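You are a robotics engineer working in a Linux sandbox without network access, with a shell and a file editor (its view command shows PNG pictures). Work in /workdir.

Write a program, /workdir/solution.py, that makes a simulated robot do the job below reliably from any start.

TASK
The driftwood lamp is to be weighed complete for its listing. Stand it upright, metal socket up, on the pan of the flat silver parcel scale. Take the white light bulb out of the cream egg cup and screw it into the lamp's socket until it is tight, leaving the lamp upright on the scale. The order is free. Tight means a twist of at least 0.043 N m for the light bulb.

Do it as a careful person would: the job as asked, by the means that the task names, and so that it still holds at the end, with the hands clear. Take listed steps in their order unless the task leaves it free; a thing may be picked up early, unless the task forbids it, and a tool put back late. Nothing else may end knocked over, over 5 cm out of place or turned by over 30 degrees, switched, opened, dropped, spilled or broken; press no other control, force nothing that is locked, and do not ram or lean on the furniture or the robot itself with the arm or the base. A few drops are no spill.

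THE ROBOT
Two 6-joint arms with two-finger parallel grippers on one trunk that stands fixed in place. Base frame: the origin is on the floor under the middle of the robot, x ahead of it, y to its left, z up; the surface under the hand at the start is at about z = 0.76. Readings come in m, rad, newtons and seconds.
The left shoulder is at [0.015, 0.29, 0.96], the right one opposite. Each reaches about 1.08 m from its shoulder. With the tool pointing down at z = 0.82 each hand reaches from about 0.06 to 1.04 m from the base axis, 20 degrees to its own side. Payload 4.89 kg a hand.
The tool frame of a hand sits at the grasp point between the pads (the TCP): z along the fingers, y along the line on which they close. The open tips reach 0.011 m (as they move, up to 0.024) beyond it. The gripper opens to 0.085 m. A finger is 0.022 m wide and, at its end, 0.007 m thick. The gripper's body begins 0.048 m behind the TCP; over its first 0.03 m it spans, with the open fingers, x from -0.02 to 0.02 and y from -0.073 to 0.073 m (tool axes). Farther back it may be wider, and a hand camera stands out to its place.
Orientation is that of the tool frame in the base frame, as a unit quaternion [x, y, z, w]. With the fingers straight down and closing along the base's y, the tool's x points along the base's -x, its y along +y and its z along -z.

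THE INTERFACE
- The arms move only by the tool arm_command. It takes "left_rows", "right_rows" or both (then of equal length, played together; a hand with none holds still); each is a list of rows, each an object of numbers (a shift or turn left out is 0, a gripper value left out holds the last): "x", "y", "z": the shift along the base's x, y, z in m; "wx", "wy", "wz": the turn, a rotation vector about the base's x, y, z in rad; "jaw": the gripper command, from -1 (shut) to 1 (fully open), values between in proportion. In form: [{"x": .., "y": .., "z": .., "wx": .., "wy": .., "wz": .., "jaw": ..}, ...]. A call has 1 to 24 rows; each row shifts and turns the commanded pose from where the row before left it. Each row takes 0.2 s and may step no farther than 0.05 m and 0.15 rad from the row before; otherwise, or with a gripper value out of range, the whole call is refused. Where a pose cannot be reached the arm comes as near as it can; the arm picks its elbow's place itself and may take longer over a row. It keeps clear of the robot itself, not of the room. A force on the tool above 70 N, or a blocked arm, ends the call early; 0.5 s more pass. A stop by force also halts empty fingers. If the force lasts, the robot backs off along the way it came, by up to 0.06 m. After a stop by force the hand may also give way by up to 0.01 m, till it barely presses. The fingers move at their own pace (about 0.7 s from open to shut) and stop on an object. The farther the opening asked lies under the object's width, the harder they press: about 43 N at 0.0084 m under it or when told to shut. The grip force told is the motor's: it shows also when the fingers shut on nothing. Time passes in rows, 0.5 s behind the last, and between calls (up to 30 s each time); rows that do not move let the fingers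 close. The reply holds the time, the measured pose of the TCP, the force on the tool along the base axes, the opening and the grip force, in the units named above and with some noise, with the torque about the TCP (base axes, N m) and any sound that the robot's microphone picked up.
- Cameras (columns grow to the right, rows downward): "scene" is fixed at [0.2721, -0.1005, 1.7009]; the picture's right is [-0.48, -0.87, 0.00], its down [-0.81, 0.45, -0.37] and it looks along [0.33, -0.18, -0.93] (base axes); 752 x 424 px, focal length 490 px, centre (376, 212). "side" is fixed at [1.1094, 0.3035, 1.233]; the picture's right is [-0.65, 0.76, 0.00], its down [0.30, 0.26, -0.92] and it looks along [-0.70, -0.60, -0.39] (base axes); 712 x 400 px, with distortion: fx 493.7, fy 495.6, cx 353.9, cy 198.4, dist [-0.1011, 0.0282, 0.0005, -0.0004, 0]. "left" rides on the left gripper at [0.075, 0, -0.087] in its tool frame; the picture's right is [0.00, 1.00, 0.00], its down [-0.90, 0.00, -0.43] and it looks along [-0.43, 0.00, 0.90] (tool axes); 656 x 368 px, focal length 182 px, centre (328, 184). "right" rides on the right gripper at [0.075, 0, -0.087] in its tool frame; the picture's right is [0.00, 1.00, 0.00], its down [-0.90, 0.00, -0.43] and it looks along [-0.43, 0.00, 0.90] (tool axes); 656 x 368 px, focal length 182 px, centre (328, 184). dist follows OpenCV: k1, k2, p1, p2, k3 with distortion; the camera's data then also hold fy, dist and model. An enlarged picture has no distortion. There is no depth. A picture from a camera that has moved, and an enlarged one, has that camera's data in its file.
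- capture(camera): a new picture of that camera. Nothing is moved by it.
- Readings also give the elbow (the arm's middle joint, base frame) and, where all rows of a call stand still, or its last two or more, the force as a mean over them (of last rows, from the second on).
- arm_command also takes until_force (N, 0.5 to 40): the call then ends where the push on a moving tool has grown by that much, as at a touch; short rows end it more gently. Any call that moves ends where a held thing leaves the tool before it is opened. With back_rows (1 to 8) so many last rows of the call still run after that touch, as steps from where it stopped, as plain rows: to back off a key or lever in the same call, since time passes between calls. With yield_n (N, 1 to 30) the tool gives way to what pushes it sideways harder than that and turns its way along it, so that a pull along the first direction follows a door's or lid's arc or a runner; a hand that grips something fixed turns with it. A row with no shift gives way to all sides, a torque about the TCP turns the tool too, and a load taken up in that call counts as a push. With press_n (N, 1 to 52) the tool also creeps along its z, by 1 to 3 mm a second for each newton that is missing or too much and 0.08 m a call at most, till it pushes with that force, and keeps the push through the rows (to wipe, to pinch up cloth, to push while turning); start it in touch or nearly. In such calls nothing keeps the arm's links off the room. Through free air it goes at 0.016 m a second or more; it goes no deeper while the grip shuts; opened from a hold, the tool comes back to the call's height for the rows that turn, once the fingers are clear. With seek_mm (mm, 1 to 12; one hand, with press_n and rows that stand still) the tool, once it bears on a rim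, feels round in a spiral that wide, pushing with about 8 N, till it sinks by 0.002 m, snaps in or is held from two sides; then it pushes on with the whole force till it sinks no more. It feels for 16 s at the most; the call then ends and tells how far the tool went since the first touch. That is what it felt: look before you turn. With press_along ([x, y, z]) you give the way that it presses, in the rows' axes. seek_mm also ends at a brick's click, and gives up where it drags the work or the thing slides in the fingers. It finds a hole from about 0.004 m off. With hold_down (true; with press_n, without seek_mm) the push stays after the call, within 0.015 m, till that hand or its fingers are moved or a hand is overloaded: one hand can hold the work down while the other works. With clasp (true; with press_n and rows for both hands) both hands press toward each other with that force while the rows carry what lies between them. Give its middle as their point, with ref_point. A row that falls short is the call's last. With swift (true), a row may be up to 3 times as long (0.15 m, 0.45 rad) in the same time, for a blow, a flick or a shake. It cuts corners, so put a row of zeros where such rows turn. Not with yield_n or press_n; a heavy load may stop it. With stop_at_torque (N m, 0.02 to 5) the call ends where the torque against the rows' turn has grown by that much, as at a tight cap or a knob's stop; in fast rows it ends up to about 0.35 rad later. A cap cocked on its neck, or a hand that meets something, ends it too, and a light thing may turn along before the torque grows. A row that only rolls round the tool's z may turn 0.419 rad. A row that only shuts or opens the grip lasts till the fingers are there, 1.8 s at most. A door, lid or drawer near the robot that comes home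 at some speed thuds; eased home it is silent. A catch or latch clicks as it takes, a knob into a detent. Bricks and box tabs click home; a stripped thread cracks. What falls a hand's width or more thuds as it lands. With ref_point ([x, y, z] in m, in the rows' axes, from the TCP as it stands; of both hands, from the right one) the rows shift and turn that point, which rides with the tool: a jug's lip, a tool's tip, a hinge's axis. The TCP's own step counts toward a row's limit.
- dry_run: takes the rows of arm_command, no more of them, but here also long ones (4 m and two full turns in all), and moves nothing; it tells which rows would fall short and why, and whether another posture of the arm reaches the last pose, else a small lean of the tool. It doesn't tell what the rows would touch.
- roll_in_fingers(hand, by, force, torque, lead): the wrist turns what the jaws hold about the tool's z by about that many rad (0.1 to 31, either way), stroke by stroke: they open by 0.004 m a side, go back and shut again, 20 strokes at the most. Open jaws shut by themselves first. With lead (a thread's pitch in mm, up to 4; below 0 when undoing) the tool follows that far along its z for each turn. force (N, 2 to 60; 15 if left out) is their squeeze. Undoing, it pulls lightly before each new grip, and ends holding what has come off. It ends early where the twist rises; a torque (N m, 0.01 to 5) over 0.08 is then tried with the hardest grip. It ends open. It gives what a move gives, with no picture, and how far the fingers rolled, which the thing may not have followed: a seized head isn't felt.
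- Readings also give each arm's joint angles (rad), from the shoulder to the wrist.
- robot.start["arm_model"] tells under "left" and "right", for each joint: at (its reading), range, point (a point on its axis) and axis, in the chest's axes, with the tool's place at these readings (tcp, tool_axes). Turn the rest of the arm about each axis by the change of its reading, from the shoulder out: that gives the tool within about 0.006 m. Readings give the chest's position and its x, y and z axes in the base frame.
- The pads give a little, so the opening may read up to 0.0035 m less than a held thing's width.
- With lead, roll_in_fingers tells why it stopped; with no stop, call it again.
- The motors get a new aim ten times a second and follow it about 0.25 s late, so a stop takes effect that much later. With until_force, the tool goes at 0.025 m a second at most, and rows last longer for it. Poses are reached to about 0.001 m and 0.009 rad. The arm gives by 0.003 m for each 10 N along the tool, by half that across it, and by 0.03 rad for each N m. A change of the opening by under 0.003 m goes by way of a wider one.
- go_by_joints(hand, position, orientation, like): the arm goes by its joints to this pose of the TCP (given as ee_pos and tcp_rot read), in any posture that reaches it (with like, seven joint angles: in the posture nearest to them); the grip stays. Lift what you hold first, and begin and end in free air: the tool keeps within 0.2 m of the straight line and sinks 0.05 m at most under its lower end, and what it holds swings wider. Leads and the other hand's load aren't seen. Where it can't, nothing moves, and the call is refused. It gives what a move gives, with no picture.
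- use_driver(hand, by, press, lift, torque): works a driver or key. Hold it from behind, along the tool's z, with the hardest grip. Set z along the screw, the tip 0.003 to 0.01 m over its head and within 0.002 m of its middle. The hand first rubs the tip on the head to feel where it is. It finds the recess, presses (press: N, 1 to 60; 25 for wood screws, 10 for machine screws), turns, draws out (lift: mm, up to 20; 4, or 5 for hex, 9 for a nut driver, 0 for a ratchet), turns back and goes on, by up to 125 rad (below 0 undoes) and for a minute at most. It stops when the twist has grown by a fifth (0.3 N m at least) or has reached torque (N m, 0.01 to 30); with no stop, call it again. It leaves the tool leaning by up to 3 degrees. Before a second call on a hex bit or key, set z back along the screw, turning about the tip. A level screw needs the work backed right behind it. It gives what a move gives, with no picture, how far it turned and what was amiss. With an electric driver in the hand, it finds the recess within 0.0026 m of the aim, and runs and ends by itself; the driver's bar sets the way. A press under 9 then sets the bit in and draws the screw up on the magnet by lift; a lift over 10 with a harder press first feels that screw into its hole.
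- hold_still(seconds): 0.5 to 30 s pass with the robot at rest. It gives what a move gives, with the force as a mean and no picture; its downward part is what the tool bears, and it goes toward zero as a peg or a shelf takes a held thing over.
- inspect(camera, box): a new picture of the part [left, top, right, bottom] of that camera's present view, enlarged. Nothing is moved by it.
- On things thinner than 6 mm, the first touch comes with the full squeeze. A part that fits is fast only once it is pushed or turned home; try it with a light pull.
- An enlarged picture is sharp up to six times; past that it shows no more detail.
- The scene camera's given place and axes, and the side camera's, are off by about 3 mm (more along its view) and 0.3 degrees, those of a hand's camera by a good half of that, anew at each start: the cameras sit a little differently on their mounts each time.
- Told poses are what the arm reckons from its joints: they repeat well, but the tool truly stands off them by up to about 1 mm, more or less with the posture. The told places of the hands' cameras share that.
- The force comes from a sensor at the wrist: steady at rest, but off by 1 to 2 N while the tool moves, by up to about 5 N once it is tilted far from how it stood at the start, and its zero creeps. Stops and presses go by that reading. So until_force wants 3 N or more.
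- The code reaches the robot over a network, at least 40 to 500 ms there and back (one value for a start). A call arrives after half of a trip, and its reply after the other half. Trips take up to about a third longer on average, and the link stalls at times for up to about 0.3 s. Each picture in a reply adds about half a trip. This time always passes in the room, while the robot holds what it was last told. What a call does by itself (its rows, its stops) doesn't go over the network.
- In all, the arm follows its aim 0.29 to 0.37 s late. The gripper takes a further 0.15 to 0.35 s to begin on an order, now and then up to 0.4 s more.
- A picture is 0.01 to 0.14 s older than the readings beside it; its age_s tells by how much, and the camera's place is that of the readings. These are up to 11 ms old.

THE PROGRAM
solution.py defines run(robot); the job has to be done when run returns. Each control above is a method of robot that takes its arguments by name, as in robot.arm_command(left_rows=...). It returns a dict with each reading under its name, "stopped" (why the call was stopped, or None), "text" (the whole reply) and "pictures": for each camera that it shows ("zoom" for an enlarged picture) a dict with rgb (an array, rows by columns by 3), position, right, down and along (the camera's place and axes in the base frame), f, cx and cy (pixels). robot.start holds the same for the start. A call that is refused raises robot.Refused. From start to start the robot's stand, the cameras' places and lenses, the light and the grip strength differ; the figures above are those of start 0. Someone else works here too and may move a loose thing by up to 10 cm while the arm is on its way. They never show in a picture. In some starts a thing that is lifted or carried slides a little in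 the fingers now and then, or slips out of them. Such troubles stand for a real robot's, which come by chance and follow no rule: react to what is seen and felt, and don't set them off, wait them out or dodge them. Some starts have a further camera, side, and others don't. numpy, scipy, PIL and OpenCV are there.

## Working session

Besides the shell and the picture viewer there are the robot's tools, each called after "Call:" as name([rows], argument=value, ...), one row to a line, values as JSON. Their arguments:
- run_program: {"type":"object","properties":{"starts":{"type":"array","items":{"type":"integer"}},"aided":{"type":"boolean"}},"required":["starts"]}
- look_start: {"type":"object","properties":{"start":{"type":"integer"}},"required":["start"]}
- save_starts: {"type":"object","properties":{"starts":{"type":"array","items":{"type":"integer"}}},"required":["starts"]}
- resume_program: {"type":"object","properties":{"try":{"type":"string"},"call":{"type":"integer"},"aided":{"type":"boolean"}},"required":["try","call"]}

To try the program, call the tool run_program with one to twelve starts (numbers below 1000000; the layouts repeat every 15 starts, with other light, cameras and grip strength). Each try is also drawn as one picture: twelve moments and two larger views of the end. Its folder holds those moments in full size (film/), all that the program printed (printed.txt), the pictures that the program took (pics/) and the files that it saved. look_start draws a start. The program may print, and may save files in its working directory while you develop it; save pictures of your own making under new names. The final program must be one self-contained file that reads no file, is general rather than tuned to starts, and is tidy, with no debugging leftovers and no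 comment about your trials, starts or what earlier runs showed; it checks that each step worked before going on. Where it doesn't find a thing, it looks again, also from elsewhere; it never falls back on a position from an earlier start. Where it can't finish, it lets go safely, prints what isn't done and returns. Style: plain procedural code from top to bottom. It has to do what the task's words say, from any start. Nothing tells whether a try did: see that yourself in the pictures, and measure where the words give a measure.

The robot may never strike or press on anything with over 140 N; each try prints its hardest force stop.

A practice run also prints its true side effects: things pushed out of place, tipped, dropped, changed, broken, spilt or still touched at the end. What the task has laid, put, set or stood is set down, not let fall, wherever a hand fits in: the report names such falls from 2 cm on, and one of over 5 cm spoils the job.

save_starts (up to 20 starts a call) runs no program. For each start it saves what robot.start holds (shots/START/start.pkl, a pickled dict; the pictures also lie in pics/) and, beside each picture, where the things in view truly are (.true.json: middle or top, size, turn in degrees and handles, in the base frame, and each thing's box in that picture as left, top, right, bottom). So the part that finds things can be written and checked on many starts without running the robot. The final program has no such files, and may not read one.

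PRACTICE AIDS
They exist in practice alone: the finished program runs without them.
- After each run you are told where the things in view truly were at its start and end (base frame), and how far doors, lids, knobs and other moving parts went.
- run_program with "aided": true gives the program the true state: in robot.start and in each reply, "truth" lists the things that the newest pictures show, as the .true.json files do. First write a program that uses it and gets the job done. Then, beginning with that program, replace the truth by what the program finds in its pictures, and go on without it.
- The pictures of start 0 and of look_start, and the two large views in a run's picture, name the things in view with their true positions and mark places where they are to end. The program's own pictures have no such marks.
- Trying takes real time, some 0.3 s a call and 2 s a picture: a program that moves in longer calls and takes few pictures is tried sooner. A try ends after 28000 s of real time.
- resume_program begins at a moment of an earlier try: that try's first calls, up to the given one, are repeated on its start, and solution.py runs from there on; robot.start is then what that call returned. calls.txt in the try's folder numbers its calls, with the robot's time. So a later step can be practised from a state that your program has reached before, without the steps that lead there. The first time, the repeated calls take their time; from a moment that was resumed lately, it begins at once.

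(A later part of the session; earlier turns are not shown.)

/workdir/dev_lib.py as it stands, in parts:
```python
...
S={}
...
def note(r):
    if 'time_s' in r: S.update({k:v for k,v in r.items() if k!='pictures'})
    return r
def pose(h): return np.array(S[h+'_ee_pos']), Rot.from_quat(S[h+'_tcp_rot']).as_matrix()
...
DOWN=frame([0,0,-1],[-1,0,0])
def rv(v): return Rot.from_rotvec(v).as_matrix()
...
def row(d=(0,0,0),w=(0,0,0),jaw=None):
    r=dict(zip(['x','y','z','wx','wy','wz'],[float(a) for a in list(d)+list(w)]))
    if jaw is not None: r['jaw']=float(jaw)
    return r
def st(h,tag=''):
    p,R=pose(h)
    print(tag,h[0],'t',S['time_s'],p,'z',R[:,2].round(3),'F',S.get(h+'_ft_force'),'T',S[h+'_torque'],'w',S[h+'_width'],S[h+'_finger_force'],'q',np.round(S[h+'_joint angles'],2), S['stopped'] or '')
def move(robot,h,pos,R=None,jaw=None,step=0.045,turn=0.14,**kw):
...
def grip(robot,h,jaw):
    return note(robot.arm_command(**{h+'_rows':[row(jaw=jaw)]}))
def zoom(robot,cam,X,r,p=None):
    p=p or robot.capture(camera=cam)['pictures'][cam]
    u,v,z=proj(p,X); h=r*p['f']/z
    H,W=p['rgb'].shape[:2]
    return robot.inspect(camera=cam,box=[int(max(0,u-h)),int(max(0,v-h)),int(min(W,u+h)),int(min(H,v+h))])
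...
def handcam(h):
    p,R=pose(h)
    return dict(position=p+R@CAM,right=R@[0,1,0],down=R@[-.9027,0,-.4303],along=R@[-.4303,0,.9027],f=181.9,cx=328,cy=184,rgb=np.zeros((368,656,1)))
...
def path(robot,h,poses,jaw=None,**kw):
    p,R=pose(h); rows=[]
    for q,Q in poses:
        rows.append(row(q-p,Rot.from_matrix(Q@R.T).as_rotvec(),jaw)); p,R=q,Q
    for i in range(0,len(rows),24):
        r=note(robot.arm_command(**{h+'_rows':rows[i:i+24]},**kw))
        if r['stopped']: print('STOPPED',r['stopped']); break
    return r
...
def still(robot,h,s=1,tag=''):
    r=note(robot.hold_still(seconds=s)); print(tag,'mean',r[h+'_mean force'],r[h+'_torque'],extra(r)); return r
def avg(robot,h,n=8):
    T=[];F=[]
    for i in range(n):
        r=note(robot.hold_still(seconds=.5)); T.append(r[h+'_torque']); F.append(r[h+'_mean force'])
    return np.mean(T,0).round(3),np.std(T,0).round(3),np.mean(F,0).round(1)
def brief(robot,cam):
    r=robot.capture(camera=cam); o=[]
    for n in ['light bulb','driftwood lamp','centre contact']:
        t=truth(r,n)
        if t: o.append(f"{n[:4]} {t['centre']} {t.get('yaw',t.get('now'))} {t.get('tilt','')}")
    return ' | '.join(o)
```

```bash
cd /workdir; head -14 runs/006_start0/printed.txt | cut -c1-260
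```

```text
zero [-0.02   0.005  0.012] [0.037 0.028 0.005] [ 0.1  0.1 -0.3]
 r t 192.8 [ 0.5081 -0.492   0.9639] z [ 0.005 -0.006 -1.   ] F [1.5, -0.6, 2.2] T [0.01, 0.0, 0.04] w 0.0595 21.2 q [-0.46 -0.04  0.    2.09  2.05  1.57 -1.96] 
grip [0.036 0.024 0.032] [0.02  0.022 0.004] [ 1.2 -0.6  2.2]
 r t 204.2 [ 0.5079 -0.492   0.9637] z [ 0.003 -0.006 -1.   ] F [0.3, 2.8, 9.3] T [-0.07, 0.14, -0.02] w 0.0595 21.4 q [-0.46 -0.04  0.    2.08  2.05  1.57 -1.96] 
["right joints allow a turn about the tool's z of: [4.887, -1.047]"]
press [-0.021  0.165 -0.01 ] [0.039 0.029 0.014] [0.5 1.8 9.3]
0 0.9634 -1.667 None [0.028 0.063 0.017] [0.034 0.025 0.009] [0.5 1.7 9.6] ligh [0.509, -0.491, 0.939] 53.0 0 | drif [0.505, -0.5, 0.843] 67.0 0
1 0.9632 -1.367 None [0.057 0.102 0.028] [0.039 0.026 0.009] [0.6 1.8 9.2] ligh [0.509, -0.492, 0.939] 36.0 0 | drif [0.505, -0.5, 0.843] 67.0 0
2 0.963 -1.068 None [0.075 0.082 0.03 ] [0.02  0.02  0.006] [0.4 1.8 9.6] ligh [0.509, -0.492, 0.939] 19.0 0 | drif [0.505, -0.5, 0.843] 67.0 0
3 0.9626 -0.764 None [0.2   0.095 0.023] [0.026 0.022 0.007] [-0.   0.3  9.5] ligh [0.509, -0.492, 0.939] 1.0 0 | drif [0.506, -0.5, 0.843] 67.0 0
4 0.9624 -0.468 None [0.263 0.007 0.018] [0.021 0.02  0.004] [0.6 1.6 9.7] ligh [0.509, -0.492, 0.939] -16.0 0 | drif [0.505, -0.5, 0.843] 67.0 0
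5 0.9622 -0.171 None [0.002 0.045 0.02 ] [0.027 0.024 0.012] [0.3 1.7 9.8] ligh [0.509, -0.492, 0.938] -33.0 0 | drif [0.505, -0.501, 0.843] 67.0 0
6 0.9622 0.133 None [-0.018  0.037  0.013] [0.025 0.033 0.005] [0.2 1.7 9.1] ligh [0.509, -0.493, 0.938] -50.0 0 | drif [0.505, -0.501, 0.843] 67.0 0
7 0.9619 0.433 None [-0.042  0.062  0.022] [0.025 0.011 0.004] [0.3 0.8 9.5] ligh [0.509, -0.493, 0.938] -67.0 0 | drif [0.506, -0.501, 0.843] 66.0 0
```

```bash
cd /workdir; cat > e5.py <<'E'
UP=np.array([0,0,1.]); DATA=[]; KNOWN={}
def orient(psi,tilt=0): return rv(UP*psi)@rv(np.array([0,tilt,0.]))@DOWN
def angles(h):
    p,R=pose(h); q=S[h+'_joint angles']
    g=q[0]-q[6] if h=='right' else q[6]-q[0]
    psi=np.arctan2(-R[0,1],R[1,1]); psi+=2*np.pi*np.round((g-psi)/(2*np.pi))
    z=rv(-UP*psi)@R[:,2]
    return psi,np.arctan2(-z[0],-z[2])
def go(robot,h,pos,psi=None,tilt=0,jaw=None,step=.045,turn=.13,**kw):
    p,R=pose(h); a,b=angles(h); psi=a if psi is None else psi
    pos=np.array(pos); n=int(max(1,np.ceil(np.linalg.norm(pos-p)/step),np.ceil(np.hypot(psi-a,tilt-b)/turn)))
    return path(robot,h,[(p+(pos-p)*t,orient(a+(psi-a)*t,b+(tilt-b)*t)) for t in np.arange(1,n+1)/n],jaw,**kw)
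def shot(robot,tag,cam,X=None,r=None):
    if X is None: q=robot.capture(camera=cam); p=q['pictures'][cam]
    else:
        try: q=zoom(robot,cam,X,r,handcam(cam) if cam in('left','right') else robot.start['pictures'][cam]); p=q['pictures']['zoom']
        except robot.Refused as e: print(e); return
    for t in q['truth']: KNOWN[t['name']]=t
    keep=['light bulb','driftwood lamp','centre contact','lamp switch','parcel scale','china egg cup']
    p=dict(p); p['rgb']=cv2.imencode('.png',p['rgb'])[1]
    DATA.append(dict(tag=tag,cam=cam,pic=p,truth={k:KNOWN[k] for k in keep if k in KNOWN},pose=pose('right')))
    pickle.dump(DATA,open('data.pkl','wb'))
    print(' ',tag,S['time_s'],S['right_ee_pos'],S['right_width'],S['right_finger_force'],*[f"| {t['name'][:5]} {t['centre']} {t['yaw']} {t['tilt']}" for t in q['truth'] if t['name'] in('light bulb','driftwood lamp')])
def lamp():
    t=KNOWN['driftwood lamp']; y=np.radians(t['yaw'])%(2*np.pi); e=np.array([np.cos(y),np.sin(y),0]); a=np.cross(e,UP) if t['tilt']>45 else UP
    return np.array(t['centre'])+.0645*a+.009*e,a,y,t['tilt']>45
def J(w): return w/.0425-1
def run(robot):
    note(robot.start); h='right'
    for t in robot.start['truth']: KNOWN[t['name']]=t
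    go(robot,'left',[.42,.40,1.08],0)
    P=np.array(KNOWN['parcel scale pan']['top'])
    for k in range(5):
        shot(robot,'scene','scene'); M,a,y,lying=lamp()
        if lying:
            psi=y-1.5*np.pi; al=np.radians(30)
            go(robot,h,M-a*.09+UP*.17,psi); shot(robot,'top',h); shot(robot,'topz',h,M-a*.06,.1); shot(robot,'scenez','scene',M,.13)
            for i in range(3):
                M,a,y,lying=lamp(); psi=y-1.5*np.pi; G=M-a*.018; R=orient(psi,-al)
                go(robot,h,G-R[:,2]*.08,psi,-al,jaw=.7); shot(robot,'pre',h,M-a*.03,.08)
                if np.linalg.norm(lamp()[0]-M)<.003: break
            go(robot,h,G,psi,-al,step=.015); shot(robot,'at',h); grip(robot,h,-1)
            go(robot,h,G+UP*.01,psi,-al,step=.005); shot(robot,'held',h)
            kk=np.cross(a,UP); C=M-a*.085; ps=[]
            for ph in np.linspace(0,np.pi/2+.04,17)[1:]:
                Q=rv(kk*ph); m=C+Q@(M-C); m[2]=.76+.012+.129*np.sin(ph)+.043*abs(np.cos(ph))
                ps.append((m+Q@(G-M),Q@R))
            path(robot,h,ps); shot(robot,'turned',h)
            p,_=pose(h); r=move(robot,h,p-UP*.025,step=.002,until_force=4); st(h,'down')
            grip(robot,h,.7); move(robot,h,p+UP*.06); go(robot,h,p+UP*.08,psi); shot(robot,'up',h,p-UP*.04,.1)
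            continue
        if np.linalg.norm(M[:2]-P[:2])<.03: break
        psi=y-1.5*np.pi
        for i in range(3):
            M,a,y,lying=lamp(); psi=y-.5*np.pi; G=M-UP*.014
            go(robot,h,G+UP*.08,psi,jaw=.7); shot(robot,'up2',h,M-UP*.04,.1)
            if np.linalg.norm(lamp()[0]-M)<.003: break
        go(robot,h,G,psi,step=.015); grip(robot,h,-1); go(robot,h,G+UP*.03,psi,step=.01); shot(robot,'held2',h)
        y2=np.radians(100); e=np.array([np.cos(y2),np.sin(y2),0]); z=G[2]+.03
        r=go(robot,h,[P[0]+.02,P[1]+.2,z],y2-np.pi/2-.3,step=.025); shot(robot,'near',h); shot(robot,'nearscene','scene')
        if S['right_width']<.02: go(robot,h,pose(h)[0]+UP*.1,jaw=.7); continue
        P=np.array(KNOWN['parcel scale pan']['top']); T=P+e*.009; T[2]=z
        go(robot,h,T,y2-np.pi/2,step=.02); shot(robot,'over',h)
        if S['right_width']<.02: go(robot,h,pose(h)[0]+UP*.1,jaw=.7); continue
        move(robot,h,T-UP*.025,step=.002,until_force=4); st(h,'down'); grip(robot,h,1); go(robot,h,T+UP*.1); shot(robot,'placed',h)
    M,a,y,lying=lamp()
    for psi in(1.3,1.3-np.pi):
        go(robot,h,M+UP*.05,psi); shot(robot,'rim',h,M,.035)
    go(robot,h,[.68,-.25,1.02],0,jaw=1); shot(robot,'survey',h)
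    for i in range(3):
        B=np.array(KNOWN['light bulb']['centre'])+UP*.0235
        go(robot,h,B+UP*.08,0); shot(robot,'bulb',h,B,.06)
        if np.linalg.norm(np.array(KNOWN['light bulb']['centre'])+UP*.0235-B)<.003: break
    go(robot,h,B-UP*.003,0,step=.02); grip(robot,h,J(.053) if robot.start['left_ee_pos'][2]>1.04 else -1); shot(robot,'bheld',h,B-UP*.015,.055)
    go(robot,h,B+UP*.06,0,step=.012); shot(robot,'blift',h,pose(h)[0]-UP*.015,.055)
    go(robot,h,M+[.1,.06,.1],0,step=.03); shot(robot,'bnear',h,pose(h)[0]-UP*.015,.055)
    if S['right_width']<.04:
        still(robot,h,3); shot(robot,'lost',h); shot(robot,'lost','scene'); return
    M=lamp()[0]
    go(robot,h,M+UP*.095,0,step=.02); shot(robot,'bover',h,pose(h)[0]-UP*.03,.055)
    go(robot,h,M+UP*.08,2.3); shot(robot,'bover2',h,pose(h)[0]-UP*.03,.055)
    go(robot,h,M+UP*.05,2.3,step=.002,until_force=3); st(h,'touch'); shot(robot,'btouch',h,pose(h)[0]-UP*.03,.055)
    for i in range(7):
        n=int((3.0-S['right_joint angles'][6])/.26)
        r=note(robot.arm_command(right_rows=[row()]*3,press_n=6 if i==0 else 10,hold_down=True))
        r=note(robot.arm_command(right_rows=[row(w=-UP*.26)]*n,press_n=6 if i==0 else 10,hold_down=True,stop_at_torque=.08)); st(h,'stroke'); print(brief(robot,h))
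        if r['stopped']:
            T=avg(robot,h,5); print(*T)
            if T[0][2]>.08: break
        z=pose(h)[0][2]
        grip(robot,h,J(.075)); go(robot,h,[M[0],M[1],z],2.4,turn=.14); grip(robot,h,J(.053))
    grip(robot,h,1); p=pose(h)[0]; go(robot,h,p+UP*.09); go(robot,h,p+UP*.09,0); shot(robot,'end',h); shot(robot,'endz',h,p,.06)
    go(robot,h,[.4,-.15,1.1],0); shot(robot,'endscene','scene')
E
cat dev_lib.py e5.py > solution.py
```

```text
(no output)
```

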